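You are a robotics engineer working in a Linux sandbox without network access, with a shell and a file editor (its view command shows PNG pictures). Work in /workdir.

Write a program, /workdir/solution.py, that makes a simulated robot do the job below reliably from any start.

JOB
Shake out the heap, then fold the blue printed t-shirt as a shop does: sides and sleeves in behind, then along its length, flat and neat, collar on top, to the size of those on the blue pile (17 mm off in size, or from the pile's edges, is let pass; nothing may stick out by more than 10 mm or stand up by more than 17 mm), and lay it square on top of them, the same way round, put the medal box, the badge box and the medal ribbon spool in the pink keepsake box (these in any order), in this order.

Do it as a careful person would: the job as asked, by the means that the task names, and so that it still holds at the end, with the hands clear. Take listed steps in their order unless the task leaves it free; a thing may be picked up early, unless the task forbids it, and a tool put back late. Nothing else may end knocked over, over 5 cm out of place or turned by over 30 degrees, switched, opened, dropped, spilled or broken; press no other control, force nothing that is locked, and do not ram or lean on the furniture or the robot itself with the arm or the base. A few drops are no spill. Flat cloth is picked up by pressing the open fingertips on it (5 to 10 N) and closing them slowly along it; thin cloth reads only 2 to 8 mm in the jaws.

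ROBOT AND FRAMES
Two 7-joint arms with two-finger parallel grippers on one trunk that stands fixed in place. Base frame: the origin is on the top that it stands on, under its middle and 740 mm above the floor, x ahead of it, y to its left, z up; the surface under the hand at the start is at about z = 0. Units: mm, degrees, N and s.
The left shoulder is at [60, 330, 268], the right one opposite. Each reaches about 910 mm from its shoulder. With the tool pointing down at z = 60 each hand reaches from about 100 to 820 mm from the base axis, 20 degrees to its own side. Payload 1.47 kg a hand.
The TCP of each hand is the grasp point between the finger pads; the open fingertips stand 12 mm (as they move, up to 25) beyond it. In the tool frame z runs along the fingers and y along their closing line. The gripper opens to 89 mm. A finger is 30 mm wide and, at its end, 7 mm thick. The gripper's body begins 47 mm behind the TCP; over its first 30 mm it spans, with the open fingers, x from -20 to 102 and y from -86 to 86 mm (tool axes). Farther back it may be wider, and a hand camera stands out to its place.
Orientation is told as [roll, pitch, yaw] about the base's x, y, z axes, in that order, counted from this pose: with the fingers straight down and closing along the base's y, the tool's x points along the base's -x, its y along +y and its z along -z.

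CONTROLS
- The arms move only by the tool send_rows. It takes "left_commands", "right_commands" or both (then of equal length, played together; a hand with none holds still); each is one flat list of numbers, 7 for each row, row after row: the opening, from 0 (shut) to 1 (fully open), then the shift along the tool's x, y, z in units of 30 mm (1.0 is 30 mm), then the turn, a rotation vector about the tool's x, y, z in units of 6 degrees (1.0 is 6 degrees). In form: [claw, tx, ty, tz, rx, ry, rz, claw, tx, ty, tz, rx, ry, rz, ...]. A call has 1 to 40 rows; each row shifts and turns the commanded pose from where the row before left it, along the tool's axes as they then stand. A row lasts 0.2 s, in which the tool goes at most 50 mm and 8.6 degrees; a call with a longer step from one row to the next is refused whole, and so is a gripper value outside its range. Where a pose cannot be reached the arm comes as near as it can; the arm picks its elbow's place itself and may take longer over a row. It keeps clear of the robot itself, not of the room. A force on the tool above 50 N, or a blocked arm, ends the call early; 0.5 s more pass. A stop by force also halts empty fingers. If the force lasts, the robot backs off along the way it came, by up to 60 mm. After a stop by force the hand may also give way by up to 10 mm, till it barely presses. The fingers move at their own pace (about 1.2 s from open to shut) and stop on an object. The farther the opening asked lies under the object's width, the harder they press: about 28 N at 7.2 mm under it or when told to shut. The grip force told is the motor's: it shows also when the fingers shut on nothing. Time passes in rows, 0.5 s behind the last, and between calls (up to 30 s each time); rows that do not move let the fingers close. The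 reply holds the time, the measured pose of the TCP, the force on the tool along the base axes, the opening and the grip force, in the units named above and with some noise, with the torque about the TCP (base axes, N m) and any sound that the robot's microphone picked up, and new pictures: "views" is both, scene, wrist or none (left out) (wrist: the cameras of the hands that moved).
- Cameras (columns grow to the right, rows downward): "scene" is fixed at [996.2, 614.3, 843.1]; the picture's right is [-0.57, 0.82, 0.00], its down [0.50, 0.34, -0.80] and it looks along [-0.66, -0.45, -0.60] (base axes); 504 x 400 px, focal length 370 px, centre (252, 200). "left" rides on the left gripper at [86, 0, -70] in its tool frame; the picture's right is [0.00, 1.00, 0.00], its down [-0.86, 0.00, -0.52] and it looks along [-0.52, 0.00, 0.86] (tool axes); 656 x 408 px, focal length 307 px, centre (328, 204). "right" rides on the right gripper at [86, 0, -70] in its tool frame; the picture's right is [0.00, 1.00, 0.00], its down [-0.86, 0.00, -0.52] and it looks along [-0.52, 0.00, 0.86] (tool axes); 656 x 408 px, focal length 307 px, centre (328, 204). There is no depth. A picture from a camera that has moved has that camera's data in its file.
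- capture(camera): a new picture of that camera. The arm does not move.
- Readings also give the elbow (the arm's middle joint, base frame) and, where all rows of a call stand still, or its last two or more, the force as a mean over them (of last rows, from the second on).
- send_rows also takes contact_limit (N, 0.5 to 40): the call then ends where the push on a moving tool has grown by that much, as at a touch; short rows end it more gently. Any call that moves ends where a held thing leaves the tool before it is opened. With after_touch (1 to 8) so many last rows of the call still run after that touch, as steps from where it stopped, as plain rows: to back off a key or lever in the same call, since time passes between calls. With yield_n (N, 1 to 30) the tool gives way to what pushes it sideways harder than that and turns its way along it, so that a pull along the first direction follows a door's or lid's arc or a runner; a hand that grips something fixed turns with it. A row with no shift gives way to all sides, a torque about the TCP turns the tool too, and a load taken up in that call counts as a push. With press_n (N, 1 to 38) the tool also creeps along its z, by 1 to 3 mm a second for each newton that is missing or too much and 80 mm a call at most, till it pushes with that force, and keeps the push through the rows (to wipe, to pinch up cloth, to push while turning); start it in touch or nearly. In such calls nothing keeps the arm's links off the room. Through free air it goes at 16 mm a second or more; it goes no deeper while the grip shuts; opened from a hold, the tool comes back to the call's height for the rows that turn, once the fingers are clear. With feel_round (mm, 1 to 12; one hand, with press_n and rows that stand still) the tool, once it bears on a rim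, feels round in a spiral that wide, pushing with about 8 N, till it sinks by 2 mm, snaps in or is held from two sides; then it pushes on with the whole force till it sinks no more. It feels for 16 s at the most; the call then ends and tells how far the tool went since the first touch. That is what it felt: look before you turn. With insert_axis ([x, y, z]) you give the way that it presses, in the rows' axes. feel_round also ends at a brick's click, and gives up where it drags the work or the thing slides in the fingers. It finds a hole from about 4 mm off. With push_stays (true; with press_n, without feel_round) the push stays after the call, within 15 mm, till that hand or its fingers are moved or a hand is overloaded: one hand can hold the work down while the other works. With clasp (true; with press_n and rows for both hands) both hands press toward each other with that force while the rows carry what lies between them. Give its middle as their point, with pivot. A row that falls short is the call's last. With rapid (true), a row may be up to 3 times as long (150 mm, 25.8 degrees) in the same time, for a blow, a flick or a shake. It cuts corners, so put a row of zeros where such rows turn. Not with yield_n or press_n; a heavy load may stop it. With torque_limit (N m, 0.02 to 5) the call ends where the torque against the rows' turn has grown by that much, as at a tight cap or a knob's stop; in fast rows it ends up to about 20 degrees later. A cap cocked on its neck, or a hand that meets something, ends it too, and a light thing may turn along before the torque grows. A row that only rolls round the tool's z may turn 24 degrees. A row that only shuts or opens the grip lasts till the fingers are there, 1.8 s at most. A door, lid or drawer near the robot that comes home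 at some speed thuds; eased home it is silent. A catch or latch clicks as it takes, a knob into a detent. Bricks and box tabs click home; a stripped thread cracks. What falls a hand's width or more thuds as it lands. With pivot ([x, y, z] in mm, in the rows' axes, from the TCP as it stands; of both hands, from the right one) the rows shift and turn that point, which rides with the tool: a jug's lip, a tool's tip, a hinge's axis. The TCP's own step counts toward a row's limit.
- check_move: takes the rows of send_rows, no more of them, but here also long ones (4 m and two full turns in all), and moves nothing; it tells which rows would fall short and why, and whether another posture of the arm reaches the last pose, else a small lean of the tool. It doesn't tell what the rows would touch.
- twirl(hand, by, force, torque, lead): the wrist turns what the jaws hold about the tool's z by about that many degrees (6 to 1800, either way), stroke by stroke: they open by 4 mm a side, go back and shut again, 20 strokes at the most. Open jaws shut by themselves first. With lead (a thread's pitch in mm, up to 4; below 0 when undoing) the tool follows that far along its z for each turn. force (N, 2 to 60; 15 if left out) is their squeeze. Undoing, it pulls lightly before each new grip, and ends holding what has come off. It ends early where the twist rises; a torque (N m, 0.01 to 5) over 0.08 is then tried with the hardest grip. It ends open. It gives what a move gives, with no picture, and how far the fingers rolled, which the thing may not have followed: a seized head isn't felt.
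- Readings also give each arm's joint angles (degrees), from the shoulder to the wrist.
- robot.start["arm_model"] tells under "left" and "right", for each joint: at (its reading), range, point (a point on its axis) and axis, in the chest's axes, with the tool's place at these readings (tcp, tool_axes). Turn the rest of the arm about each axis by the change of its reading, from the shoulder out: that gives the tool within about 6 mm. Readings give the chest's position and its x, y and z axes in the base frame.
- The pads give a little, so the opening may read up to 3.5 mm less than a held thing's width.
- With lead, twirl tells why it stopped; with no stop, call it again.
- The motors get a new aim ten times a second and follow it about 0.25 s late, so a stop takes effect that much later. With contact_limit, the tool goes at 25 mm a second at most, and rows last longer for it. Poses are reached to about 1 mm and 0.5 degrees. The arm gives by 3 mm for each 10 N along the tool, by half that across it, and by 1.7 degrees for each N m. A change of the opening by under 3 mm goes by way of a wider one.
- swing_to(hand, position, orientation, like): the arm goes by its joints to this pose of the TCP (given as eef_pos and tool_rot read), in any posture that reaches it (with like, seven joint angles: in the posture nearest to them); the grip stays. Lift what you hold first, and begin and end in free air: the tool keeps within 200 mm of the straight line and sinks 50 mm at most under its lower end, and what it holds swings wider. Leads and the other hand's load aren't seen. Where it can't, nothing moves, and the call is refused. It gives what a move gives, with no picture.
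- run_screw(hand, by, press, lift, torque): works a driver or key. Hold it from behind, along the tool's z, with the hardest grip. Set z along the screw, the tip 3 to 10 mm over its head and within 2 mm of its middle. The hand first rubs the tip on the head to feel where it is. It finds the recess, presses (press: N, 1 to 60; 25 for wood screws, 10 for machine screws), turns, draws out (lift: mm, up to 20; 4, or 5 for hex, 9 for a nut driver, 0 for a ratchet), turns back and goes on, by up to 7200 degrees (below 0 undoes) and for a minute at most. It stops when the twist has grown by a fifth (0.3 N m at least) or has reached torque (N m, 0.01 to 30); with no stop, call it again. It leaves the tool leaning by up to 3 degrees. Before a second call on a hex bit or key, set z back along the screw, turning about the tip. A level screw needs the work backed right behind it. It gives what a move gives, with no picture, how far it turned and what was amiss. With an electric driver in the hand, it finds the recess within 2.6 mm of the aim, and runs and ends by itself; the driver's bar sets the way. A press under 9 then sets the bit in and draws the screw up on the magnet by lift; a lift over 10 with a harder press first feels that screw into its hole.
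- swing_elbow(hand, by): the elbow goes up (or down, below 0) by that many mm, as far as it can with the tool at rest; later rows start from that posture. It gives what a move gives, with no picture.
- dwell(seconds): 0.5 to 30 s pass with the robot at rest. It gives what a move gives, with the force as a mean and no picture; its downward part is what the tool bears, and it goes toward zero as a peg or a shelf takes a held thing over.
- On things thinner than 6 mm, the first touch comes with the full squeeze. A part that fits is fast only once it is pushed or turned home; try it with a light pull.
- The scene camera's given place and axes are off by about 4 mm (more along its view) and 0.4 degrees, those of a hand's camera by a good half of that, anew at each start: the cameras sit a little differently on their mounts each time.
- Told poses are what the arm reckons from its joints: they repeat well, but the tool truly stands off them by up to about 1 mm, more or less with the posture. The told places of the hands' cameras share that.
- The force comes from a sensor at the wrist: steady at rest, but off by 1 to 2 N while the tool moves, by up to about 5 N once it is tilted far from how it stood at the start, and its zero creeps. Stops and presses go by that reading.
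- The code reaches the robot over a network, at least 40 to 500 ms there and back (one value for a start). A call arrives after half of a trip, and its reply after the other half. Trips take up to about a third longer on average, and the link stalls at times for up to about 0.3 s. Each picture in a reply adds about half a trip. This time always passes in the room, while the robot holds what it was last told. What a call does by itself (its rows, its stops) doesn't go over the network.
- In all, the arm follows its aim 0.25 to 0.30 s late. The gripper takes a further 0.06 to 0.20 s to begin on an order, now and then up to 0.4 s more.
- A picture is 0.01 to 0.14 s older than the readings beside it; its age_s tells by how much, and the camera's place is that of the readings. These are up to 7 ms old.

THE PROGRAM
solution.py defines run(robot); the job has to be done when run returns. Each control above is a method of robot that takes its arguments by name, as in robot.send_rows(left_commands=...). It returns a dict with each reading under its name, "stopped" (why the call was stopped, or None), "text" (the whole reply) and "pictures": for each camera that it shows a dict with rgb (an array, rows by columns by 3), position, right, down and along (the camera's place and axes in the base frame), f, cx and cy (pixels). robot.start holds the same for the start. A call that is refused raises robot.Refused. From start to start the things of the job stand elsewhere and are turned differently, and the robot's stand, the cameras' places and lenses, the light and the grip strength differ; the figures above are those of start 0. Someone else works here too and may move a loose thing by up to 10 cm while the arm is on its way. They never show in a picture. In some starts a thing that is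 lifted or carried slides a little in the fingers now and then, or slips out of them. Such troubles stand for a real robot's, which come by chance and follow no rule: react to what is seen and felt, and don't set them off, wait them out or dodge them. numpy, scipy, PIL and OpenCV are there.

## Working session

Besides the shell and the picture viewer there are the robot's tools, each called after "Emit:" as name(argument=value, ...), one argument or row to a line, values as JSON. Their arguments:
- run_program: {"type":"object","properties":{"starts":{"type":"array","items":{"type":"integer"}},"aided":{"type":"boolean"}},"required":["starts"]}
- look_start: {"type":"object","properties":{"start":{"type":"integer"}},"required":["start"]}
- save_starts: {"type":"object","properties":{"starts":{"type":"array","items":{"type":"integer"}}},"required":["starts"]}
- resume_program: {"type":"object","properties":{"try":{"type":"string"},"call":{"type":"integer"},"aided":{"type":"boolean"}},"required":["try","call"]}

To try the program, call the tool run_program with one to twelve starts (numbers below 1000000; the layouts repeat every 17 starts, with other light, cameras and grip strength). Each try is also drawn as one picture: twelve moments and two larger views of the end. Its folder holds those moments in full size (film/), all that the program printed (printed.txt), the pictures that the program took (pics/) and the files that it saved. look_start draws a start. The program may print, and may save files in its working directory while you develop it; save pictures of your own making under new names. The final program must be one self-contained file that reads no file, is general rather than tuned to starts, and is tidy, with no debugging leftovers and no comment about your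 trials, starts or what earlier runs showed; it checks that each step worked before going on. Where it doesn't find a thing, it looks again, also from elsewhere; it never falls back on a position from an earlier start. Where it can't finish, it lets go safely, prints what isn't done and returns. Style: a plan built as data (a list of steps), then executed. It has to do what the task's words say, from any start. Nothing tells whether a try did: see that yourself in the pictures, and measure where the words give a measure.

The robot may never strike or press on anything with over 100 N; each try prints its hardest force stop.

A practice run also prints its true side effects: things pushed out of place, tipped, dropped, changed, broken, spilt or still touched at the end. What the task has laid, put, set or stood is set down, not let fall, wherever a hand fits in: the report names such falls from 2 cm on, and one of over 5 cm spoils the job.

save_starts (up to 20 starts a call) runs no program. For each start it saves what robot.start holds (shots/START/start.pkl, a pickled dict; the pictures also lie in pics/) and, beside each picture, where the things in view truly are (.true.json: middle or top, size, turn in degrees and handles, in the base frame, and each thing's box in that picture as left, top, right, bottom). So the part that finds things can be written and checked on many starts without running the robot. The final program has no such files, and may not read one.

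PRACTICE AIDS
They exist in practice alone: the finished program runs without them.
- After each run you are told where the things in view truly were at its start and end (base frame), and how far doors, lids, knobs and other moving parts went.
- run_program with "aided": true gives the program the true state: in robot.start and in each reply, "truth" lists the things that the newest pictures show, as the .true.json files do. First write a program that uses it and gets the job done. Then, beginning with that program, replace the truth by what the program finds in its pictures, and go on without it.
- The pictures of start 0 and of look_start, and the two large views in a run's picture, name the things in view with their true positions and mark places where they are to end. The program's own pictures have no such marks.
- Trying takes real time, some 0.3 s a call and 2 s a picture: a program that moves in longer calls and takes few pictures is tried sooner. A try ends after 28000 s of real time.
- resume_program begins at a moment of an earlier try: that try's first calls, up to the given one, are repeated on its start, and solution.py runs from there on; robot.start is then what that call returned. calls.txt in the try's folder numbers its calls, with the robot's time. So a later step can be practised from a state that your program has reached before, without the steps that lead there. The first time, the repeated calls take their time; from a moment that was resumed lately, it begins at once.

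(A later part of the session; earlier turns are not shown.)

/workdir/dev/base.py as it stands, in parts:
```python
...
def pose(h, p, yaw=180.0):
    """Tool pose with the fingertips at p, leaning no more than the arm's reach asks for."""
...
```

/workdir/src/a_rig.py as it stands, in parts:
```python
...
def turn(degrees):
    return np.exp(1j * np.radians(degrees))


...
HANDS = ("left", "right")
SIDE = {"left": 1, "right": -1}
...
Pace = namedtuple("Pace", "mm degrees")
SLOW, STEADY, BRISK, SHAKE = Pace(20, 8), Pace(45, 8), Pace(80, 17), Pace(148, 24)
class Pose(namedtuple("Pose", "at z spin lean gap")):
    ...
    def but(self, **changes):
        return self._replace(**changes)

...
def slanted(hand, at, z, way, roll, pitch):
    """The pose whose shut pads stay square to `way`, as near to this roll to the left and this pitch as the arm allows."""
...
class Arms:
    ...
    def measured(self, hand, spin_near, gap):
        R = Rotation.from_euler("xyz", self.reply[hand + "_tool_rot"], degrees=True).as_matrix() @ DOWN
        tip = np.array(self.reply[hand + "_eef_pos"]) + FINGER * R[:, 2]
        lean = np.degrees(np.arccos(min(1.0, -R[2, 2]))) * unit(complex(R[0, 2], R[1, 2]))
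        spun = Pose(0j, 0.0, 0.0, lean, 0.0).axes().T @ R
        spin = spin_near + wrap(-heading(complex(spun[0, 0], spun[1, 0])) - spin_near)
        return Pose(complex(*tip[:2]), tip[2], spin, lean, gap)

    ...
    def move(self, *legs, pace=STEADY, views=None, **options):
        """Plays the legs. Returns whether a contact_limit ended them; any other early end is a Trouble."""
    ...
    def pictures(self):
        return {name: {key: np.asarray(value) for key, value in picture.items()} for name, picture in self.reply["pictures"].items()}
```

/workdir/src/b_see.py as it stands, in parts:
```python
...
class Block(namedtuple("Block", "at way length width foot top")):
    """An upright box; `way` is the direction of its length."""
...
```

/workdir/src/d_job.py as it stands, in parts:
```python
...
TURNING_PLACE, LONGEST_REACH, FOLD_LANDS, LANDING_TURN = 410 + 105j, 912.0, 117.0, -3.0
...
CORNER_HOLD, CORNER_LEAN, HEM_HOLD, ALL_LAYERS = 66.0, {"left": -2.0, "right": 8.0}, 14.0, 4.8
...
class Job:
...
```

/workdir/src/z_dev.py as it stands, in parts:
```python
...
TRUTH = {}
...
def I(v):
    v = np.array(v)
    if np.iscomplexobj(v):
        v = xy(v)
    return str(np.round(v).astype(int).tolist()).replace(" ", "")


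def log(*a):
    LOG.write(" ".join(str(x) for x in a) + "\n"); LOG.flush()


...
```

```bash
cd /workdir; cat src/a_rig.py; cat src/g_plan.py
```

```text
"""Shake out a t-shirt, fold it and lay it on the pile, then put three keepsakes in their box.

Places on the table are complex numbers, x + iy in mm of the base frame. Directions are complex numbers of length 1.
"""
from collections import namedtuple
from contextlib import suppress
from itertools import permutations

import cv2
import numpy as np
from scipy import ndimage as ndi
from scipy.optimize import least_squares
from scipy.spatial import cKDTree
from scipy.spatial.transform import Rotation


class Trouble(Exception):
    """A move or a step did not come out as meant."""


class OutOfReach(Trouble):
    """An arm could not follow its rows."""


def turn(degrees):
    return np.exp(1j * np.radians(degrees))


def heading(z):
    return np.angle(z, deg=True)


def unit(z):
    return z / (np.abs(z) + 1e-9)


def wrap(angle, period=360.0):
    return (angle + period / 2) % period - period / 2


def xy(z):
    return np.stack([np.real(z), np.imag(z)], -1)


def xyz(z, height):
    return np.stack(np.broadcast_arrays(np.real(z), np.imag(z), height), -1).astype(float)


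# ---------------------------------------------------------------- arms

HANDS = ("left", "right")
SIDE = {"left": 1, "right": -1}
OTHER = {"left": "right", "right": "left"}
SHOULDER = {"left": 60 + 330j, "right": 60 - 330j}
SHOULDER_Z = 268.0
FINGER = 25.0                   # from the TCP to the tips of nearly shut fingers
STROKE = 89.0
WRIST_BACK, WRIST_IN, UPPER_ARM, FOREARM = 247.0, 76.0, 297.0, 351.0
NEAREST, FARTHEST = 262.0, 615.0
WRIST_TURN, EASY_TURN = 160.0, 152.0
DOWN = np.diag([-1.0, 1.0, -1.0])

Pace = namedtuple("Pace", "mm degrees")
SLOW, STEADY, BRISK, SHAKE = Pace(20, 8), Pace(45, 8), Pace(80, 17), Pace(148, 24)


class Pose(namedtuple("Pose", "at z spin lean gap")):
    """Fingertips at (at, z), the camera on side `spin`, the fingers leaning by `lean` degrees, `gap` mm apart."""

    def axes(self):
        tilt = Rotation.from_rotvec(np.radians([np.imag(self.lean), -np.real(self.lean), 0]))
        return (tilt * Rotation.from_euler("z", 180 + self.spin, degrees=True)).as_matrix() @ DOWN

    def tcp(self):
        return xyz(self.at, self.z) - FINGER * self.axes()[:, 2]

    def but(self, **changes):
        return self._replace(**changes)

    def toward(self, goal, share):
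        return Pose(*(a + (b - a) * share for a, b in zip(self, goal)))


def pressing(pose):
    """The pose lowered by as much as the fingertips draw back at its opening."""
    return pose.but(z=pose.z - np.interp(pose.gap, (35, 44, 62, 89), (0, 1.3, 4.3, 12.6)))


def wrist_place(at, z, lean):
    back, tilt = WRIST_BACK + FINGER, np.radians(np.abs(lean))
    return at - back * np.sin(tilt) * unit(lean), z + back * np.cos(tilt)


def overreach(hand, at, z, lean):
    """By how many mm the wrist would be too far from its shoulder or too near to it."""
    wrist, height = wrist_place(at, z, lean)
    arm, tilt = wrist - SHOULDER[hand], np.radians(np.abs(lean))
    along = np.real(arm * np.conj(unit(lean))) * np.sin(tilt) - (height - SHOULDER_Z) * np.cos(tilt)
    across = np.sqrt(np.maximum(np.abs(arm) ** 2 + (height - SHOULDER_Z) ** 2 - along ** 2, 0))
    return np.maximum(0, np.maximum(np.hypot(along, across - WRIST_IN) - FARTHEST, NEAREST - np.abs(arm)))


def twist(hand, at, spin):
    return abs(spin - heading(at - SHOULDER[hand]))


def reach(hand, at, z, spin=0.0, gap=0.0, lean=0j):
    """The pose at this place that leans no more, beyond `lean`, than the arm's length asks for."""
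    extra = np.concatenate([-np.arange(45.0), np.arange(80.0) * unit(at - SHOULDER[hand])])
    return Pose(at, z, spin, lean + extra[np.argmin(10 * overreach(hand, at, z, lean + extra) + np.abs(extra))], gap)


def eased(hand, pose):
    """The pose spun back as far as is needed to keep the wrist's last joint off its stop."""
    bearing = heading(wrist_place(pose.at, pose.z, pose.lean)[0] - SHOULDER[hand])
    return pose.but(spin=np.clip(pose.spin, bearing - EASY_TURN, bearing + EASY_TURN))


def moved(hand, pose, by=0j, up=0.0):
    return reach(hand, pose.at + by, pose.z + up, pose.spin, pose.gap, pose.lean)


def slanted(hand, at, z, way, roll, pitch):
    """The pose whose shut pads stay square to `way`, as near to this roll to the left and this pitch as the arm allows."""
    rolls, pitches = np.meshgrid(roll + np.arange(-30.0, 61.0, 2.0), pitch + np.arange(-40.0, 61.0, 2.0))
    a, b = np.radians(rolls), np.radians(pitches)
    leans = way * unit(np.cos(a) * np.sin(b) + 1j * np.sin(a)) * np.degrees(np.arccos(np.cos(a) * np.cos(b)))
    k = np.argmin(3 * np.maximum(overreach(hand, at, z, leans), 8) + np.abs(rolls - roll) + 0.4 * np.abs(pitches - pitch))
    spin = heading(way) + 90 * SIDE[hand] + 2 * np.degrees(np.arctan(np.tan(a.flat[k] / 2) * np.tan(b.flat[k] / 2)))
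    return Pose(at, z, spin, leans.flat[k], 0.0)


def stances(hand, at, z, closing, gap, slack=0, pitch=0.0):
    """(cost, pose) for the ways to stand with both fingertips level, closing within `slack` degrees of `closing`."""
    pitches = np.arange(-40.0, 41.0, 2.0)
    found = []
    for off in range(-slack, slack + 1, 15):
        for spin in wrap(heading(closing) + 90 + off, 180) + np.array([-180, 0, 180]):
            costs = 10 * overreach(hand, at, z, pitches * turn(spin)) + np.abs(pitches - pitch)
            k = np.argmin(costs)
            if costs[k] < 60 and twist(hand, at, spin) < WRIST_TURN:
                found.append((costs[k] + 0.7 * abs(off) + 0.02 * abs(spin), Pose(at, z, spin, pitches[k] * turn(spin), gap)))
    return sorted(found, key=lambda way: way[0])


def hull(hand, pose):
    """Centres and radii of balls that cover an arm."""
    R, tcp, shoulder = pose.axes(), pose.tcp(), xyz(SHOULDER[hand], SHOULDER_Z)
    head = tcp - WRIST_BACK * R[:, 2]
    inward = np.cross(np.cross(R[:, 2], shoulder - head), R[:, 2])
    wrist = head + WRIST_IN * inward / np.linalg.norm(inward)
    span = np.linalg.norm(wrist - shoulder)
    way = (wrist - shoulder) / span
    up = np.cross(np.cross(way, (0, 0, 1)), way)
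    along = (UPPER_ARM ** 2 - FOREARM ** 2 + span ** 2) / (2 * span)
    elbow = shoulder + along * way + np.sqrt(max(0, UPPER_ARM ** 2 - along ** 2)) * up / np.linalg.norm(up)
    housing, half = shoulder + (45, -55 * SIDE[hand], 82), 40 + 0.18 * pose.gap
    rods = [(tcp + R @ (0, -pose.gap / 2, 10), tcp + R @ (0, pose.gap / 2, 10), 18, 2),
            (tcp + R @ (0, -half, -55), tcp + R @ (0, half, -55), 32, 4),
            (tcp + R @ (30, 0, -70), tcp + R @ (78, 0, -70), 32, 3),
            (tcp + R @ (0, 0, -100), tcp + R @ (0, 0, -160), 46, 3),
            (tcp + R @ (0, 0, -190), head, 54, 3), (head, wrist, 48, 3), (wrist, elbow, 32, 12),
            (elbow, shoulder, 24, 6), (housing, housing, 52, 1)]
    return (np.vstack([np.linspace(a, b, count) for a, b, _, count in rods]),
            np.concatenate([[radius] * count for _, _, radius, count in rods]))


def clearance(poses):
    (a, ra), (b, rb) = (hull(hand, poses[hand]) for hand in HANDS)
    return (np.linalg.norm(a[:, None] - b, axis=2) - ra[:, None] - rb).min()


class Arms:
    """Moves the hands through legs. A leg maps a hand to its pose at the leg's end; "rows" gives its least rows."""

    def __init__(self, robot):
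        self.robot = robot
        self.reply = robot.start
        self.now = {}
        for hand in HANDS:
            self.now[hand] = self.measured(hand, -170.0 * SIDE[hand], min(STROKE, self.width(hand)))

    def width(self, hand):
        return self.reply[hand + "_gripper_width"]

    def measured(self, hand, spin_near, gap):
        R = Rotation.from_euler("xyz", self.reply[hand + "_tool_rot"], degrees=True).as_matrix() @ DOWN
        tip = np.array(self.reply[hand + "_eef_pos"]) + FINGER * R[:, 2]
        lean = np.degrees(np.arccos(min(1.0, -R[2, 2]))) * unit(complex(R[0, 2], R[1, 2]))
        spun = Pose(0j, 0.0, 0.0, lean, 0.0).axes().T @ R
        spin = spin_near + wrap(-heading(complex(spun[0, 0], spun[1, 0])) - spin_near)
        return Pose(complex(*tip[:2]), tip[2], spin, lean, gap)

    def tracks(self, legs, pace):
        tracks = {hand: [self.now[hand]] for hand in HANDS if any(hand in leg for leg in legs)}
        for leg in legs:
            spans = {hand: (track[-1], leg.get(hand, track[-1])) for hand, track in tracks.items()}
            step, rows = leg.get("pace", pace), leg.get("rows", 1)
            for a, b in spans.values():
                rows = max(rows, np.linalg.norm(a.tcp() - b.tcp()) / step.mm,
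                           1.03 * np.hypot(a.spin - b.spin, abs(a.lean - b.lean)) / step.degrees)
            rows = int(np.ceil(rows - 1e-6))
            for hand, (a, b) in spans.items():
                tracks[hand] += [a.toward(b, k / rows) for k in range(1, rows + 1)]
        return tracks

    @staticmethod
    def commands(tracks):
        out = {}
        for hand, track in tracks.items():
            rows = []
            for a, b in zip(track, track[1:]):
                R = a.axes()
                rows += [np.clip(b.gap / STROKE, 0, 1), *(R.T @ (b.tcp() - a.tcp()) / 30),
                         *(Rotation.from_matrix(R.T @ b.axes()).as_rotvec(degrees=True) / 6)]
            out[hand + "_commands"] = [float(v) for v in rows]
        return out

    def apart(self, legs, margin=0.0):
        """Whether the arms keep clear of each other along these legs."""
        tracks = self.tracks([{**leg, "pace": Pace(35, 15)} for leg in legs], None)
        least = min(margin, clearance(self.now) - 2)
        return all(clearance({**self.now, **dict(zip(tracks, poses))}) > least for poses in zip(*tracks.values()))

    def can(self, legs):
        """Whether these legs can be played to their end."""
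        if not self.apart(legs, 10.0):
            return False
        tracks = self.tracks([{**leg, "pace": Pace(140, 40), "rows": 1} for leg in legs], None)
        try:
            return "every row is in reach" in self.robot.check_move(**self.commands({h: t[:41] for h, t in tracks.items()}))["text"]
        except self.robot.Refused:
            return False

    def route(self, goal):
        """Legs through free air to the goal: low hands first go up, and the arms keep apart."""
        def raised(z):
            return {hand: moved(hand, self.now[hand], up=max(0.0, z - self.now[hand].z)) for hand in goal}

        def via(place, hands=HANDS):
            return [{hand: reach(hand, place(self.now[hand].at, pose.at, SIDE[hand]), max(pose.z, 150.0), pose.spin, pose.gap)
                     for hand, pose in goal.items() if hand in hands}]

        def wider(poses):
            return [{hand: moved(hand, poses[hand], 70j * SIDE[hand]) for hand in goal}]

        def out(z):
            return [{hand: moved(hand, pose, 1j * (60 + 200 * SIDE[hand] - pose.at.imag)) for hand, pose in raised(z).items()}]

        low = any(self.now[hand].z < 130 for hand in goal)
        start = [raised(150.0)] * low
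        beside = via(lambda a, b, side: complex(b.real, 60 + 230 * side))
        detours = [start, start + wider(raised(150.0)), start + wider(goal), start + wider(raised(150.0)) + wider(goal),
                   start + via(lambda a, b, side: complex(a.real, b.imag)), start + via(lambda a, b, side: complex(b.real, a.imag)),
                   [raised(85.0)] * low + out(85.0), [raised(85.0)] * low + out(85.0) + beside, wider(raised(60.0))]
        detours += [start + [{hand: goal[hand]}] for hand in goal]
        for margin in (10.0, 0.0):
            for detour in detours:
                if self.apart(detour + [goal], margin):
                    return detour + [goal]
        return start + [goal]

    def move(self, *legs, pace=STEADY, views=None, **options):
        """Plays the legs. Returns whether a contact_limit ended them; any other early end is a Trouble."""
        if not self.apart(legs):
            raise Trouble("the arms would meet")
        tracks = self.tracks(legs, pace)
        count = len(next(iter(tracks.values()))) - 1
        if any(leg.get("pace", pace).mm > 50 for leg in legs):
            options["rapid"] = True
        for first in range(0, count, 40):
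            part = {hand: track[first:first + 41] for hand, track in tracks.items()}
            if views and first + 40 >= count:
                options["views"] = views
            try:
                self.reply = self.robot.send_rows(**self.commands(part), **options)
            except self.robot.Refused as refusal:
                raise Trouble(f"a move was refused: {refusal}")
            stopped, short = self.reply["stopped"], "out of reach" in self.reply["text"]
            for hand, track in part.items():
                self.now[hand] = track[-1]
                here = self.reply[hand + "_eef_pos"]
                if stopped or short or np.linalg.norm(track[-1].tcp() - here) > 25:
                    last = min(track[:0:-1], key=lambda pose: np.linalg.norm(pose.tcp() - here))
                    self.now[hand] = self.measured(hand, last.spin, last.gap)
            if stopped:
                if "contact_limit" in options and "change" in stopped:
                    return True
                raise Trouble(stopped)
            if short:
                raise OutOfReach("a pose was out of reach")
        return False

    def unwind(self, hand, beyond):
        """Gives a raised, empty arm its plain posture again if its joints have wound up by more than this."""
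        pose, joints = self.now[hand], self.reply[hand + "_joint angles"]
        if pose.z > 130 and pose.gap > 0 and max(abs(joints[2]), abs(joints[4])) > beyond:
            bearing = heading(pose.at - SHOULDER[hand])
            plain = [-SIDE[hand] * bearing, -20, 0, 115, 0, 85, SIDE[hand] * (pose.spin - bearing)]
            orientation = Rotation.from_matrix(pose.axes() @ DOWN).as_euler("xyz", degrees=True)
            with suppress(self.robot.Refused):
                self.reply = self.robot.swing_to(hand=hand, position=pose.tcp().tolist(), orientation=orientation.tolist(),
                                                 like=[float(angle) for angle in plain])

    def travel(self, legs_from_here, views=None):
        """Plays legs that begin in free air. If a joint runs out, the arms are unwound and try once more."""
        try:
            self.move(*legs_from_here(), pace=BRISK, views=views)
        except OutOfReach:
            for hand in HANDS:
                self.unwind(hand, 30)
            self.move(*legs_from_here(), pace=BRISK, views=views)

    def go_to(self, goal, *further, views=None):
        self.travel(lambda: self.route(goal) + list(further), views)

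    def take_bearings(self, hand):
        self.now[hand] = self.measured(hand, self.now[hand].spin, self.now[hand].gap)

    def shifted(self, hands, by=0j, up=0.0, **changes):
        return {hand: self.now[hand].but(at=self.now[hand].at + by, z=self.now[hand].z + up, **changes) for hand in hands}

    def pictures(self):
        return {name: {key: np.asarray(value) for key, value in picture.items()} for name, picture in self.reply["pictures"].items()}


    # ------------------------------------------------------------ starting over and ending

    def take_off_pile(self):
        """Lifts a badly laid shirt off the pile, for a fresh start."""
        for _ in range(4):
            places = self.look_at_pile().raised()
            if len(places) < 1500:
                self.on_pile = False
                return
            at = self.pile.at + self.pile.way * places[np.argmin(np.abs(places - places.mean() + 30j))]
            _, spot = min(self.pinch_poses("left", at, self.pile.way, 45, surface=PILE_TOP + 3), key=lambda way: way[0])
            try:
                self.pinch({"left": spot})
                self.arms.move(*[{"left": reach("left", place, 520.0, spot.spin)} for place in (at, complex(540, LANE))])
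            except Trouble as trouble:
                print(f"taking the shirt off the pile: {trouble}")
            self.put_down()
        raise Trouble("the shirt would not come off the pile")

    def shake_out(self):
        if self.on_pile:
            self.take_off_pile()
        self.open_out()

    def check_box(self):
        picture = self.find_box()
        for name in KEEPSAKES:
            thing = self.spot(name, picture) or self.search(name)
            if self.box.distance(thing.at) > 0:
                self.put_in_box(name)

    def withdraw(self):
        self.arms.go_to({hand: self.aside(hand) for hand in HANDS})

    def let_go_safely(self):
        for action in (self.release_keepsake if self.arms.width("right") > 15 else self.put_down, self.put_down, self.withdraw):
            try:
                action()
            except Trouble as trouble:
                print(f"letting go: {trouble}")


# A step that fails is followed by the step `back_to`, or else by itself, `tries` times at the most. If it still fails,
# the job ends there, unless the later steps can do without it. The shirt is not begun afresh after LAST_FRESH_START s.
Step = namedtuple("Step", "name action arguments back_to tries needed", defaults=((), None, 3, True))
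SHAKE_OUT, LAST_FRESH_START = "shake the shirt out and lay it flat", 1000.0
PLAN = [
    Step("find the pile and the keepsake box", Job.survey),
    *[Step(f"stand the {name} out of the shirt's way", Job.set_aside, (name,)) for name in KEEPSAKES],
    Step(SHAKE_OUT, Job.shake_out),
    Step("fold one side in", Job.fold_side, ("left",), SHAKE_OUT),
    Step("fold the other side in", Job.fold_side, ("right",), SHAKE_OUT),
    Step("fold the shirt along its length", Job.fold_length, (), SHAKE_OUT),
    Step("lay the shirt on the pile", Job.stack, (), SHAKE_OUT),
    Step("draw its front taut", Job.draw_taut, (), SHAKE_OUT, needed=False),
    Step("pat it flat", Job.pat_flat, (), SHAKE_OUT, needed=False),
    Step("have it lie flat and square on the pile", Job.check_pile, (), SHAKE_OUT, needed=False),
    *[Step(f"put the {name} in the keepsake box", Job.put_in_box, (name,)) for name in KEEPSAKES],
    Step("see that all three lie in the box", Job.check_box),
    Step("draw the hands back", Job.withdraw),
]


def run(robot):
    job, names = Job(robot), [step.name for step in PLAN]
    failures, undone, index = dict.fromkeys(names, 0), [], 0
    while index < len(PLAN):
        step = PLAN[index]
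        try:
            step.action(job, *step.arguments)
            index += 1
        except (Trouble, ValueError, IndexError) as trouble:
            print(f"could not {step.name}: {trouble}")
            job.let_go_safely()
            failures[step.name] += 1
            again = step.back_to or step.name
            if failures[step.name] < step.tries and (again != SHAKE_OUT or job.arms.reply["time_s"] < LAST_FRESH_START):
                index = names.index(again)
                undone = [name for name in undone if names.index(name) < index]
            else:
                following = len(PLAN) if step.needed else index + 1
                undone, index = undone + names[index:following], following
    print("Not done: " + "; ".join(undone) if undone else "The job is done.")
```

```bash
cd /workdir; cat src/d_job.py; cat dev/u2.py; cat dev/e20.py; cat build.sh
```

```text
# ---------------------------------------------------------------- the job

RIGHT_HALF, RIGHT_TOP = (170 - 500j, 700 + 120j), (170 - 475j, 700 + 120j)
LEFT_HALF = (280 + 200j, 720 + 680j)
TABLE = (60 - 470j, 700 + 620j)
KEEPSAKES = {                   # colour, size, place in the box (along, across), jaws close along the box
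    "medal box": ("navy", (55, 40, 22), -42 - 12j, False),
    "badge box": ("yellow", (50, 36, 24), 42 - 12j, False),
    "medal ribbon spool": (None, (36, 36, 26), 33j, True),
}
PILE_SIZE, PILE_TOP = (229.0, 189.0), 50.0
PILE_OUTLINE = np.array([z for half in (-110 + 53j, -90 + 88j, 94 + 87j, 107 + 76j) for z in (half, np.conj(half))])
BOARD_SIZE, BOX_SIZE, BOX_FLOOR = (140, 130, 8), (170, 130, 45), 4.0
CARRY_Z = 70.0

PINCH_GAP, PINCH_Z, INSET = 35.0, 2.5, 18.0
RELEASE = ((16, 0, 3), (34, 8, 1), (44, 80, 1))                     # onward, up, rows
LANE, HANG_Z, LAY_TOWARD, LAY_AWAY = 80.0, 450.0, (640.0, 240.0), (205.0, 595.0)
SHOULDER_GRIP, HEM_GRIP, WIDEST, ROUNDS = 90.0, 138 + 412j, 540.0, 16
RIGHTMOST_LANE, LEFTMOST_LANE = -15.0, {-1: 88.0, 1: 55.0}          # with the collar near, and far
SLEEVE_OUT, SLEEVE_FOLDABLE, BODY_FOLDABLE = 226.0, 178.0, 286.0
SLEEVE_AND_HEM = (130.0, 390.0)                                     # from the neck
SIDE_LINE, FOLDED_SIDE = np.array([97.0, 90.0]), np.array([92.0, 90.0])     # there, from the middle line
LENGTH_LINE, ARCH, FOLD_LEAN = 238.0, 0.8, 30.0
TURNING_PLACE, LONGEST_REACH, FOLD_LANDS, LANDING_TURN = 410 + 105j, 912.0, 117.0, -3.0
COLLAR_LANDS, LEEWAY, MOST_SLANT, FLAT, HIGHEST = -112.0, 16.0, 10.0, 33.0, 39.0
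HIDDEN_RIM = np.array([5.0, 5.0, 1.0, 1.0])                         # by so much the ends and sides slope out unseen
CORNER_HOLD, CORNER_LEAN, HEM_HOLD, ALL_LAYERS = 66.0, {"left": -2.0, "right": 8.0}, 14.0, 4.8
GRIPS = RIM - INSET * RIM_NORMALS
ROOMY = np.abs(GRIPS[:, None] - RIM).min(1) > INSET - 2.5


class Job:
    def __init__(self, robot):
        self.arms = Arms(robot)
        self.pile = self.board = self.box = self.lie = self.packet = self.relief = None
        self.draws, self.flipped, self.on_pile = 0, True, False
        self.things = {}
        self.folded = []
        self.trusted = lambda at: at.real > 0
        self.chance = np.random.default_rng(1)

    # ------------------------------------------------------------ looking

    def overhead(self, at, z):
        return Pose(at, z, 0.0, 24 + 0j, STROKE)

    def aside(self, hand):
        return reach(hand, complex(420, LANE + 330 * SIDE[hand]), 400.0, 0.0, STROKE)

    def views(self, places, z=450.0):
        self.arms.go_to({hand: self.overhead(at, z) for hand, at in places.items()}, {"rows": 2}, views="wrist")
        pictures = self.arms.pictures()
        for hand in places:
            self.arms.unwind(hand, 27)
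        return pictures

    def survey(self):
        for left, right in ((470 + 400j, 470 - 230j), (520 + 480j, 520 - 300j), (430 + 330j, 430 - 150j)):
            pictures = self.views({"left": left, "right": right}, 430.0)
            self.pile = self.pile or self.find_pile(pictures["left"])
            self.board = self.board or find_block(pictures["right"], "laden wood", [BOARD_SIZE], RIGHT_HALF, tolerance=8)
            self.box = self.box or find_block(pictures["right"], "pink", [BOX_SIZE], RIGHT_HALF)
            for name in KEEPSAKES:
                self.spot(name, pictures["right"])
            if self.pile and self.board and self.box:
                break
        if not (self.pile and self.box):
            raise Trouble("the pile or the keepsake box is not to be seen")

    def find_pile(self, picture):
        """The pile, with `way` pointing from the collar to the fold, which is the end that the print lies nearer to."""
        pile = find_block(picture, "shirt", [(*PILE_SIZE, 28)], LEFT_HALF, lambda at: 15.0, outline=PILE_OUTLINE)
        if pile is None:
            return None
        rgb = from_above(picture, balanced(picture), PILE_TOP)
        printed = GRID[(pile.distance(GRID) < -15) & (rgb[..., 0] > 0.7 * rgb[..., 2])]
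        return pile._replace(way=pile.way * np.sign(((printed.mean() - pile.at) / pile.way).real)) if len(printed) else None

    def floor(self, at):
        if self.box and self.box.distance(at) < 0:
            return BOX_FLOOR
        return self.board.top if self.board and self.board.distance(at) < 0 else 0.0

    def spot(self, name, picture):
        colour, size, _, _ = KEEPSAKES[name]
        if colour:
            shapes = [shape for shape in permutations(size) if shape[0] > shape[1]]
            thing = find_block(picture, colour, shapes, RIGHT_HALF, self.floor, tolerance=4.5)
        else:
            thing = find_disc(picture, size[0], size[2], RIGHT_TOP, self.floor, self.things[name].at if name in self.things else None)
        if thing:
            self.things[name] = thing
        return thing

    def look(self, height=3.0):
        pictures = self.views({hand: complex(410, LANE + 150 * SIDE[hand]) for hand in HANDS})
        return self.cloth(list(pictures.values()), height)

    def cloth(self, pictures, height=3.0):
        allowed = within(GRID, TABLE) & (self.pile.distance(GRID) > 10)
        for picture in pictures:
            allowed &= self.pile.distance(ground(picture, project(picture, xyz(GRID, 3.0)), PILE_TOP)) > 10
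        return Cloth(pictures, allowed, height)

    def find_board(self):
        picture = self.views({"right": self.board.at - 30 if self.board else 450 - 160j}, 380.0)["right"]
        self.board = find_block(picture, "laden wood", [BOARD_SIZE], RIGHT_HALF) or self.board

    # ------------------------------------------------------------ keepsakes

    def search(self, name):
        for at in (440 - 230j, 360 - 330j, 520 - 120j, 540 - 330j):
            picture = self.views({"right": at}, 380.0)["right"]
            seen = {other: self.spot(other, picture) for other in KEEPSAKES}
            if seen[name]:
                return seen[name]
        raise Trouble(f"the {name} is not to be seen")

    def grasp_for(self, name, thing):
        """The pose that takes the thing with the most room for the fingers, and the width that the jaws will meet."""
        if KEEPSAKES[name][0]:
            ways = [(1j * thing.way, thing.width, 0), (thing.way, thing.length, 12)]
        else:
            ways = [(turn(angle), thing.width, 0) for angle in range(0, 180, 30)]
        others = [other for key, other in self.things.items() if key != name]
        options = []
        for closing, width, extra in ways:
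            fingers = thing.at + closing * np.outer([1, -1], width / 2 + np.array([24 - 15j, 24, 24 + 15j, 10 - 15j, 10 + 15j]))
            room = min([np.abs(self.box.distance(fingers)).min()] + [other.distance(fingers).min() for other in others])
            for cost, pose in stances("right", thing.at, thing.foot + 5, closing, min(STROKE, width + 24)):
                options.append((cost + extra + 6 * max(0, 6 - room), pose, width))
        if not options:
            raise Trouble(f"the {name} is out of reach")
        return min(options, key=lambda option: option[0])[1:]

    def take(self, name):
        """Picks a keepsake up. Returns the pose in which it was gripped and the thing as it stood."""
        arms, thing = self.arms, self.things.get(name) or self.search(name)
        for _ in range(5):
            grasp, width = self.grasp_for(name, thing)
            arms.go_to({"right": grasp.but(z=140.0, gap=STROKE)}, {"right": grasp.but(z=100.0, gap=STROKE)}, views="wrist")
            before, thing = thing, self.spot(name, arms.pictures()["right"])
            if thing and abs(thing.at - before.at) < 12:
                break
            thing = thing or self.search(name)
        else:
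            raise Trouble(f"the {name} does not stay where it is seen")
        grasp, width = self.grasp_for(name, thing)
        arms.move({"right": grasp.but(z=80.0)}, {"right": grasp.but(z=thing.top + 10)})
        if arms.move({"right": grasp}, contact_limit=8):
            raise Trouble(f"a finger came down on something beside the {name}")
        arms.move({"right": grasp.but(gap=0.0)}, {"right": grasp.but(z=grasp.z + 6, gap=0.0)})
        if abs(arms.width("right") + 1.5 - width) > 6:
            raise Trouble(f"the {name} is not well in the jaws")
        return grasp, thing

    def set_down(self, name, grasp, thing, at, closing, floor):
        arms = self.arms
        pitch = (grasp.lean / turn(grasp.spin)).real
        spins = [spin for spin in wrap(heading(closing) + 90, 180) + np.array([-180, 0, 180]) if twist("right", at, spin) < WRIST_TURN]
        spin = min(spins, key=lambda spin: overreach("right", at, 20, pitch * turn(spin)) + 0.05 * abs(spin - grasp.spin))
        goal = Pose(at, floor + grasp.z - thing.foot, spin, pitch * turn(spin), 0.0)
        arms.move({"right": grasp.but(z=CARRY_Z, gap=0.0)}, {"right": goal.but(z=CARRY_Z)}, {"right": goal.but(z=goal.z + 22)})
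        width = arms.width("right")
        if width < 10:
            raise Trouble(f"the {name} has left the jaws")
        arms.move({"right": goal.but(z=goal.z - 3)}, pace=Pace(3, 8), contact_limit=4)
        self.things[name] = thing._replace(at=at)
        free = arms.now["right"].but(gap=min(STROKE, width + 16))
        arms.move({"right": free}, {"right": free.but(z=100.0)}, {"right": free.but(z=110.0, gap=STROKE)}, {"rows": 4}, views="wrist")
        return self.spot(name, arms.pictures()["right"])

    def release_keepsake(self):
        """Lowers whatever the right hand may hold till it rests, and frees the hand."""
        arms = self.arms
        if arms.now["right"].gap == 0 and arms.width("right") > 10:
            arms.move({"right": arms.now["right"].but(z=2.0)}, pace=Pace(4, 8), contact_limit=4)
        free = arms.now["right"].but(gap=min(STROKE, arms.width("right") + 16))
        arms.move({"right": free}, {"right": free.but(z=max(free.z, 110.0))})

    def bring(self, name, destination, arrived):
        for _ in range(5):
            try:
                grasp, thing = self.take(name)
                thing = self.set_down(name, grasp, thing, *destination()) or self.search(name)
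            except Trouble as trouble:
                print(f"{name}: {trouble}")
                self.release_keepsake()
                thing = self.search(name)
            if arrived(thing):
                return
        raise Trouble(f"the {name} would not be moved")

    def set_aside(self, name):
        """Stands a keepsake where the shirt will not sweep over it."""
        def free_place():
            places = (np.arange(300, 660, 10)[:, None] + 1j * np.arange(-410, -190, 10)).ravel()
            room = np.min([self.box.distance(places) - 58, np.abs(places - SHOULDER["right"]) - NEAREST]
                          + [self.board.distance(places) - 36 for _ in [0] if self.board]
                          + [np.abs(places - other.at) - 70 for key, other in self.things.items() if key != name], 0)
            return places[np.argmin(places.imag + 0.3 * places.real - 20 * np.minimum(room, 0))], 1j, 0.0

        self.bring(name, free_place, lambda thing: thing.at.imag < -185 and self.floor(thing.at) == 0)

    def put_in_box(self, name):
        _, _, slot, lengthwise = KEEPSAKES[name]

        def its_place():
            way = self.box.way * np.sign(self.box.way.real + self.box.way.imag)
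            return self.box.at + way * slot, way if lengthwise else 1j * way, BOX_FLOOR

        self.find_box()
        self.bring(name, its_place, lambda thing: self.box.distance(thing.corners()).max() < 3)

    def find_box(self):
        for offset in (-30, -90 + 60j, 20 + 100j):
            picture = self.views({"right": self.box.at + offset}, 300.0)["right"]
            box = find_block(picture, "pink", [BOX_SIZE], RIGHT_HALF)
            if box:
                self.box = box
                return picture
        raise Trouble("the keepsake box is not to be seen")
import re,glob,sys
exec(open('/workdir/dev/u1.py').read().split("if __name__=='__main__':\n  if len")[0])
for s,(x,y,h) in PILES.items():
    at,way=complex(x,y),turn(h+1); out=[]
    for cap in (70,100):
        places=at+way*np.arange(cap,45,-1); right=places-66j*way
        k=np.argmin(np.maximum(np.abs(right-SHOULDER['right']),912)); far=places[k]
        P={hd:slanted(hd,far+66j*SIDE[hd]*way,50+200,way,CORNER_LEAN[hd],40.) for hd in HANDS}
        out.append(f"far {cap-k} "+' '.join(f"{hd[0]} {np.round(p.lean/way)}" for hd,p in P.items())+f" ov {overreach('right',P['right'].at,250,P['right'].lean):.0f}")
    print(s,(s%17),h,' | '.join(out))
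VARIANTS = [(70, 40, 110), (100, 40, 110), (70, 65, 110), (100, 65, 110), (100, 55, 145), (70, 55, 145), (60, 75, 110), (120, 55, 110), (70, 40, 110)]
@guarded
def run(robot):
    job = Job(robot); arms = job.arms
    for hand in HANDS: arms.now[hand] = arms.measured(hand, 90.0 * SIDE[hand], 0.0)
    pile = job.pile = Block(517 + 443j, turn(-9), 229, 189, 15, 50)
    middle = (arms.now["left"].at + arms.now["right"].at) / 2
    off = {hand: (arms.now[hand].at - middle) / pile.way for hand in HANDS}
    high = np.mean([arms.now[hand].z for hand in HANDS]) - 50; hang = high - 35
    log("hang", hang, "off", off, "ready", (middle - pile.at) / pile.way, arms.now)
    def pair(at, z, way, pitch):
        return {hand: slanted(hand, at + off[hand] * way, z, way, CORNER_LEAN[hand], pitch) for hand in HANDS}
    for n, (f, pitch, run_up) in enumerate(VARIANTS):
        far = pile.at + pile.way * f
        poised = pair(far, 50 + high, pile.way, pitch)
        swing = [{hand: pose.but(at=pose.at - back * pile.way, z=50 + z) for hand, pose in poised.items()}
                 for back, z in ((run_up, high), (0, high), (15, 0.78 * hang), (60, 0.62 * hang))]
        end = pile.at + pile.way * (FOLD_LANDS - hang)
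        down = [pair(end + (far - end) * back, 50 + z, pile.way * turn(-3), p) for back, z, p in ((0.25, 45, 30.0), (0, 18, 20.0))]
        try:
            if n: arms.move(pair(end + 50 * pile.way, 50 + 0.6 * hang, pile.way, 30.), pair(end + 80 * pile.way, 50 + high, pile.way, 40.), swing[0], {"rows": 5}, pace=Pace(45, 8))
            arms.move(*[{**leg, "pace": SHAKE} for leg in swing[1:]], *down, pace=SLOW, views="scene")
            t = TRUTH.get("blue printed t-shirt"); o = (np.array(t["corners"])[:, :2] @ (1, 1j) - pile.at) / pile.way
            c = t.get("centre") or t.get("middle")
            log("VARIANT", n, f, pitch, run_up, {h[0]: I(p.lean / pile.way) for h, p in poised.items()}, "corners", I(o), "centre", I((complex(*c[:2]) - pile.at) / pile.way), c[2], "top", t["top_z"])
            cv2.imwrite(f"var{n}.png", arms.pictures()["scene"]["rgb"][..., ::-1])
        except Trouble as trouble:
            log("VARIANT", n, f, pitch, run_up, trouble)
#!/bin/sh
# build.sh [dev script]: with no argument the final program
cd /workdir
if [ $# -eq 0 ]; then cat src/[a-g]_*.py > solution.py; else cat src/[a-g]_*.py src/z_dev.py "$@" > solution.py; fi
python3 -m py_compile solution.py
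```

```bash
cd /workdir; grep -h -i "reach" runs/031_start42[367]/calls.txt runs/031_start43[01]/calls.txt | grep -v "every row is in reach" | cut -c1-420 | head -20; sed -i 's/for cap in (70,100)/for cap in (100,125)/; s/CORNER_LEAN\[hd\],40\./CORNER_LEAN[hd],60./' dev/u2.py; python3 dev/u2.py; cat src/z_dev.py | head -60; grep -n "def release_legs" -A14 src/e_open.py
```

```text
420 12 14 far 86 l (60-2j) r (76+28j) ov 15 | far 86 l (60-2j) r (76+28j) ov 15
421 13 -10 far 100 l (60-2j) r (54+36j) ov 7 | far 125 l (60-2j) r (59+40j) ov 8
422 14 -11 far 91 l (60-2j) r (48+58j) ov 15 | far 91 l (60-2j) r (48+58j) ov 15
423 15 6 far 87 l (60-2j) r (66+42j) ov 15 | far 87 l (60-2j) r (66+42j) ov 15
424 16 27 far 74 l (60-2j) r (79+11j) ov 15 | far 74 l (60-2j) r (79+11j) ov 15
425 0 8 far 75 l (60-2j) r (69+40j) ov 15 | far 75 l (60-2j) r (69+40j) ov 15
426 1 -8 far 100 l (60-2j) r (56+29j) ov 8 | far 125 l (60-2j) r (62+33j) ov 8
427 2 10 far 96 l (60-2j) r (71+35j) ov 15 | far 96 l (60-2j) r (71+35j) ov 15
428 3 -2 far 100 l (60-2j) r (60+49j) ov 8 | far 111 l (60-2j) r (63+47j) ov 15
429 4 7 far 100 l (60-2j) r (71+35j) ov 14 | far 101 l (60-2j) r (71+35j) ov 15
430 5 3 far 59 l (60-2j) r (64+45j) ov 15 | far 59 l (60-2j) r (64+45j) ov 15
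431 6 -12 far 100 l (60-2j) r (60+22j) ov 7 | far 125 l (60-2j) r (61+25j) ov 7


# ======================= development wrapper (not part of the final program)
import os, time, traceback
T0 = time.time()
START = int(os.getcwd().split("start")[-1].split("_")[0])
LOG = open("log.txt", "w")
TRUTH = {}
DEVVIEWS = 'both'


def I(v):
    v = np.array(v)
    if np.iscomplexobj(v):
        v = xy(v)
    return str(np.round(v).astype(int).tolist()).replace(" ", "")


def log(*a):
    LOG.write(" ".join(str(x) for x in a) + "\n"); LOG.flush()


print = log
log(time.ctime())


class Spy:
    def __init__(s, robot):
        s.r, s.start, s.Refused, s.n, s.t = robot, robot.start, robot.Refused, 0, 0

    def __getattr__(s, name):
        def call(**k):
            import sys
            f = sys._getframe(1); who = []
            while f and len(who) < 1:
                if f.f_code.co_name not in ("move", "can", "views", "travel", "go_to", "touch_down", "wrapped", "<lambda>", "<genexpr>"): who.append(f"{f.f_code.co_name}:{f.f_lineno}")
                f = f.f_back
            r = getattr(s.r, name)(**k); s.n += 1
            if name == "check_move":
                log(f"  #{s.n} check {who[0]}", r["text"][:110].replace("\n", " / ")); return r
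            for t in r.get("truth") or []:
                TRUTH[t["name"] + (str(int(t["centre"][2] > 28)) if t["name"].startswith("folded") else "")] = t
            s.t = r["time_s"]
            hs = [h for h in HANDS if h + "_commands" in k] or HANDS
            log(f"  #{s.n} {who[0]} t{r['time_s']:.0f} w{time.time() - T0:.0f}", *(f"|{h[0]} {I(r[h+'_eef_pos'])} F{I(r[h+'_wrist_force'])} g{r[h+'_gripper_width']} j{I(r[h+'_joint angles'])}" for h in hs),
                "STOP " + r["stopped"][:100] if r["stopped"] else "", *("!! " + l[:170] for l in r["text"].split("\n") if "reach" in l or "sound" in l))
            return r
        return call


def guarded(fn):
    def run(robot):
        global SPY
        SPY = Spy(robot)
        try:
            fn(SPY)
        except Exception:
            log(traceback.format_exc())
        log("END t", SPY.t, "wall", int(time.time() - T0))
    return run
57:    def release_legs(self, poses, onward, gap=PINCH_GAP, path=RELEASE):
58-        """The fingers open while they go on the way the cloth was drawn, so that its edge falls forward."""
59-        return [{**{hand: pose.but(at=pose.at + by * onward, z=pose.z + up, gap=gap) for hand, pose in poses.items()}, "rows": rows}
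60-                for by, up, rows in path]
61-
62-    def let_go(self, hands, onward):
63-        self.arms.move(*self.release_legs(self.arms.shifted(hands), onward))
64-
65-    def put_down(self):
66-        """Lays down whatever cloth the hands still hold, and frees them."""
67-        arms = self.arms
68-        holding = [hand for hand in HANDS if self.holds(hand)]
69-        try:
70-            empty = {hand: self.aside(hand) for hand in HANDS if hand not in holding}
71-            if empty:
```

```bash
cd /workdir; grep -rh "out of reach" runs/0[23]*/printed.txt | cut -c1-330 | sort | uniq | head -30; for s in 423 425 426 427 430 431; do echo == $s; cat runs/031_start$s/printed.txt | cut -c1-200; done
```

```text
could not fold the other side in: a pose was out of reach
could not fold the shirt along its length: a pose was out of reach
could not lay the shirt on the pile: a pose was out of reach
laying the shirt down: a pose was out of reach
== 423
could not lay the shirt on the pile: a pose was out of reach
The shirt lies on the pile: it is 218 by 189 mm, 36 mm high, turned by 1 degrees and up to 11 mm off the pile's edges.
The job is done.
== 425
could not fold the shirt along its length: the arms would meet
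The shirt lies on the pile: it is 226 by 203 mm, 36 mm high, turned by 6 degrees and up to 8 mm off the pile's edges.
The job is done.
== 426
could not fold the other side in: a pose was out of reach
could not have it lie flat and square on the pile: it is 207 by 193 mm, 34 mm high, turned by 3 degrees and up to 17 mm off the pile's edges
could not have it lie flat and square on the pile: it is 200 by 196 mm, 42 mm high, turned by 3 degrees and up to 30 mm off the pile's edges
could not have it lie flat and square on the pile: it is 214 by 194 mm, 42 mm high, turned by 4 degrees and up to 31 mm off the pile's edges
Not done: have it lie flat and square on the pile
== 427
could not lay the shirt on the pile: a pose was out of reach
opening the shirt out: stopped in row 15 (right hand): the held thing left the tool; the commanded pose is now the measured one
opening the shirt out: no tip of the shirt can be pinched
The shirt lies on the pile: it is 228 by 197 mm, 38 mm high, turned by 2 degrees and up to 6 mm off the pile's edges.
The job is done.
== 430
badge box: a finger came down on something beside the badge box
could not have it lie flat and square on the pile: it is 221 by 198 mm, 52 mm high, turned by 2 degrees and up to 7 mm off the pile's edges
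could not have it lie flat and square on the pile: it is 236 by 207 mm, 40 mm high, turned by 3 degrees and up to 12 mm off the pile's edges
could not fold the other side in: a pose was out of reach
could not fold the other side in: the cloth slipped from a hand
Not done: fold the other side in; fold the shirt along its length; lay the shirt on the pile; draw its front taut; pat it flat; have it lie flat and square on the pile; put the medal box in the keepsa
== 431
could not have it lie flat and square on the pile: it is 212 by 201 mm, 51 mm high, turned by 5 degrees and up to 13 mm off the pile's edges
opening the shirt out: no tip of the shirt can be pinched
could not fold the shirt along its length: a pose was out of reach
laying the shirt down: a pose was out of reach
could not have it lie flat and square on the pile: it is 209 by 208 mm, 50 mm high, turned by 3 degrees and up to 17 mm off the pile's edges
Not done: have it lie flat and square on the pile
```

```bash
cd /workdir; grep -rh "!! " runs/*/log.txt | grep -i reach | sed 's/.*!! //' | cut -c1-200 | sed 's/[0-9]\+/N/g' | sort | uniq -c | sort -rn | head; grep -rh "!! " runs/*/log.txt | grep -i reach | sed 's/.*!! //' | tail -8; grep -n -i "short\|reach" runs/031_start423/calls.txt | head; head -3 runs/031_start423/calls.txt | cut -c1-300
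cat > dev/e21.py <<'E'
VARIANTS = [(120, 60, 110, 0.62, 60), (85, 65, 110, 0.62, 60), (100, 60, 110, 0.55, 45), (85, 65, 110, 0.5, 35), (100, 60, 90, 0.62, 60)]
@guarded
def run(robot):
    job = Job(robot); arms = job.arms
    for hand in HANDS: arms.now[hand] = arms.measured(hand, 90.0 * SIDE[hand], 0.0)
    pile = job.pile = Block(517 + 443j, turn(-9), 229, 189, 15, 50)
    middle = (arms.now["left"].at + arms.now["right"].at) / 2
    off = {hand: (arms.now[hand].at - middle) / pile.way for hand in HANDS}
    high = np.mean([arms.now[hand].z for hand in HANDS]) - 50; hang = high - 35
    log("hang", hang, "off", off, "ready", (middle - pile.at) / pile.way, arms.now)
    def pair(at, z, way, pitch):
        return {hand: slanted(hand, at + off[hand] * way, z, way, CORNER_LEAN[hand], pitch) for hand in HANDS}
    for n, (f, pitch, run_up, low, bk) in enumerate(VARIANTS):
        far = pile.at + pile.way * f
        poised = pair(far, 50 + high, pile.way, pitch)
        swing = [{hand: pose.but(at=pose.at - back * pile.way, z=50 + z) for hand, pose in poised.items()}
                 for back, z in ((run_up, high), (0, high), (15, 0.78 * hang), (bk, low * hang))]
        end = pile.at + pile.way * (FOLD_LANDS - hang)
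        down = [pair(end + (far - end) * back, 50 + z, pile.way * turn(-3), p) for back, z, p in ((0.25, 45, 30.0), (0, 18, 20.0))]
        try:
            if n: arms.move(pair(end + 50 * pile.way, 50 + 0.6 * hang, pile.way, 30.), pair(end + 80 * pile.way, 50 + high, pile.way, 40.), pace=Pace(45, 8))
            arms.move(swing[0], {"rows": 5}, pace=Pace(30, 8))
            arms.move(*[{**leg, "pace": SHAKE} for leg in swing[1:]], *down, pace=SLOW, views="scene")
            t = TRUTH.get("blue printed t-shirt"); o = (np.array(t["corners"])[:, :2] @ (1, 1j) - pile.at) / pile.way
            c = t.get("centre") or t.get("middle")
            log("VARIANT", n, f, pitch, run_up, low, bk, {h[0]: I(p.lean / pile.way) for h, p in poised.items()}, "corners", I(o), "centre", I((complex(*c[:2]) - pile.at) / pile.way), c[2], "top", t["top_z"])
            cv2.imwrite(f"var{n}.png", arms.pictures()["scene"]["rgb"][..., ::-1])
        except Trouble as trouble:
            log("VARIANT", n, f, pitch, run_up, trouble)
E
./build.sh dev/e21.py; grep VARIANT runs/032*/log.txt | cut -c1-250
```

```text
     23 right hand out of reach, approached as far as the arm can: row N (row N: joint N at its end (N is at the shoulder); short by N.N mm and N.N degrees)
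     15 left hand out of reach, approached as far as the arm can: row N (row N: the arm would meet the other arm; short by N.N mm and N.N degrees)
      9 right hand out of reach, approached as far as the arm can: row N
      5 right hand out of reach, approached as far as the arm can: row N (row N: the arm would meet the robot's body; short by N.N mm and N.N degrees)
      5 right hand out of reach, approached as far as the arm can: row N (row N: the arm is stretched; short by N.N mm and N.N degrees)
      5 right hand out of reach, approached as far as the arm can: row N (row N: joint N, N at its end (N is at the shoulder); short by N.N mm and N.N degrees)
      2 right hand out of reach, approached as far as the arm can: row N (row N: the arm would meet the other arm; short by N.N mm and N.N degrees)
      2 left hand out of reach, approached as far as the arm can: row N (row N: the arm would meet the robot's body; short by N.N mm and N.N degrees)
      1 left hand out of reach, approached as far as the arm can: row N (row N: joint N, N at its end (N is at the shoulder); short by N.N mm and N.N degrees)
right hand out of reach, approached as far as the arm can: row 9 (row 9: the arm would meet the robot's body; short by 21.0 mm and 2.0 degrees)
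right hand out of reach, approached as far as the arm can: row 1
right hand out of reach, approached as far as the arm can: row 1
right hand out of reach, approached as far as the arm can: row 6 (row 6: joint 6, 7 at its end (1 is at the shoulder); short by 67.0 mm and 6.0 degrees)
right hand out of reach, approached as far as the arm can: row 6 (row 6: the arm would meet the robot's body; short by 24.0 mm and 13.0 degrees)
right hand out of reach, approached as far as the arm can: row 7 (row 7: the arm would meet the other arm; short by 14.0 mm and 0.0 degrees)
right hand out of reach, approached as far as the arm can: row 6 (row 6: the arm would meet the robot's body; short by 20.0 mm and 10.0 degrees)
right hand out of reach, approached as far as the arm can: row 11 (row 11: the arm would meet the robot's body; short by 15.0 mm and 6.0 degrees)
1 3.5 s send_rows
2 6.5 s send_rows
3 7.8 s send_rows
VARIANT 0 70 40 110 {'l': '[40,-2]', 'r': '[45,34]'} corners [[69,87],[-52,86],[-66,-94],[97,-101]] centre [16,-8] 69.0 top 106.0
VARIANT 1 100 40 110 {'l': '[40,-2]', 'r': '[49,37]'} corners [[88,84],[-51,88],[-67,-94],[111,-103]] centre [25,-9] 67.0 top 105.0
VARIANT 2 70 65 110 {'l': '[65,-3]', 'r': '[64,31]'} corners [[77,88],[-51,87],[-66,-94],[106,-100]] centre [22,-6] 69.0 top 106.0
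VARIANT 3 100 65 110 {'l': '[65,-3]', 'r': '[60,35]'} corners [[92,91],[-52,88],[-67,-93],[123,-93]] centre [32,-3] 67.0 top 95.0
VARIANT 4 100 55 145 {'l': '[55,-2]', 'r': '[54,36]'} corners [[135,-6],[132,84],[-52,88],[-65,-92]] centre [40,32] 73.0 top 129.0
VARIANT 5 70 55 145 {'l': '[55,-2]', 'r': '[50,32]'} corners [[61,159],[-57,95],[-66,-93],[115,-4]] centre [27,37] 72.0 top 116.0
VARIANT 6 60 75 110 a pose was out of reach
VARIANT 7 120 55 110 {'l': '[55,-2]', 'r': '[48,42]'} corners [[69,155],[-46,98],[-67,-91],[121,-5]] centre [40,36] 69.0 top 116.0
VARIANT 8 70 40 110 {'l': '[40,-2]', 'r': '[45,34]'} corners [[127,10],[59,164],[-54,88],[-66,-90]] centre [28,35] 70.0 top 114.0
```

Emit:
resume_program(
  try="031_start421",
  call=91,
  aided=true,
)

```text
start 421: the program ran to its end; ended at 282 s after 14 calls; force stops 0; side effects: leavers tee is still touched; picture: runs/033_start421/film.png
truly, at the start (base frame, mm): blue printed t-shirt middle [475.0, 102.0, 33.0], its own corners (two of the hem, then the upper outer ends) [[555.0, 110.0, 2.0], [482.0, 93.0, 1.0], [429.0, 202.0, 1.0], [531.0, 32.0, 1.0]], the middle of its top edge [383.0, 126.0, 2.0], 20% lying open; medal box middle [417.0, -193.0, 19.0], turned 65.0 degrees; keepsake box top [521.0, -379.0, 4.0], turned 67.0 degrees; badge box middle [447.0, -128.0, 20.0], turned 65.0 degrees; medal ribbon spool middle [503.0, -194.0, 21.0], turned 65.0 degrees; keepsake board middle [463.0, -175.0, 4.0], turned 65.0 degrees; pink keepsake box middle [521.0, -379.0, 23.0], turned 67.0 degrees; folded blue t-shirt middle [516.0, 442.0, 39.0], turned 81.0 degrees; folded blue t-shirt middle [513.0, 439.0, 18.0], turned 79.0 degrees; shirt board middle [512.0, 440.0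, 4.0], turned 80.0 degrees
truly, at the end (base frame, mm): blue printed t-shirt middle [565.0, 467.0, 70.0], its own corners (two of the hem, then the upper outer ends) [[458.0, 409.0, 90.0], [473.0, 499.0, 68.0], [554.0, 425.0, 77.0], [602.0, 445.0, 104.0]], the middle of its top edge [571.0, 544.0, 67.0], 24% lying open; medal box middle [312.0, -408.0, 11.0], turned 90.0 degrees; keepsake box top [521.0, -379.0, 4.0], turned 67.0 degrees; badge box middle [373.0, -359.0, 12.0], turned 90.0 degrees; medal ribbon spool middle [330.0, -299.0, 13.0], turned 65.0 degrees; folded blue t-shirt middle [515.0, 442.0, 39.0], turned 81.0 degrees; folded blue t-shirt middle [512.0, 440.0, 18.0], turned 79.0 degrees; shirt board middle [512.0, 441.0, 4.0], turned 80.0 degrees; shirt tub middle [144.0, 530.0, 45.0], turned 81.0 degrees
```

```bash
cd /workdir; grep -E "VARIANT|hang|Trace|Error" runs/033*/log.txt | cut -c1-250; python3 - <<'E'
import cv2,glob,numpy as np
fs=sorted(glob.glob('runs/033_start421/var*.png'))
ims=[cv2.resize(cv2.imread(f)[150:400,230:504],None,fx=1.6,fy=1.6) for f in fs]
while len(ims)%3: ims.append(ims[0]*0)
cv2.imwrite('dev/v.png',np.vstack([np.hstack(ims[i:i+3]) for i in range(0,len(ims),3)]))
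E
```

```text
hang 172.6069301011886 off {'left': np.complex128(1.5424845484173708+66.37560172356403j), 'right': np.complex128(-1.5424845484173795-66.37560172356397j)} ready (-40.265825583266626-2.75798532279863j) {'left': Pose(at=(488.7053953397785+511.8920431148
VARIANT 0 120 60 110 0.62 60 {'l': '[60,-2]', 'r': '[53,41]'} corners [[130,77],[-51,87],[-66,-94],[109,-109]] centre [30,-8] 64.0 top 98.0
VARIANT 1 85 65 110 0.62 60 {'l': '[65,-3]', 'r': '[61,33]'} corners [[92,89],[-52,88],[-66,-94],[115,-96]] centre [25,-4] 68.0 top 100.0
VARIANT 2 100 60 110 0.55 45 {'l': '[60,-2]', 'r': '[55,36]'} corners [[94,91],[-52,89],[-67,-94],[118,-96]] centre [29,-5] 67.0 top 100.0
VARIANT 3 85 65 110 0.5 35 {'l': '[65,-3]', 'r': '[61,33]'} corners [[92,95],[-52,90],[-66,-93],[128,-89]] centre [33,-2] 67.0 top 99.0
VARIANT 4 100 60 90 0.62 60 {'l': '[60,-2]', 'r': '[55,36]'} corners [[130,98],[-53,89],[-67,-91],[134,-15]] centre [44,31] 70.0 top 116.0
```

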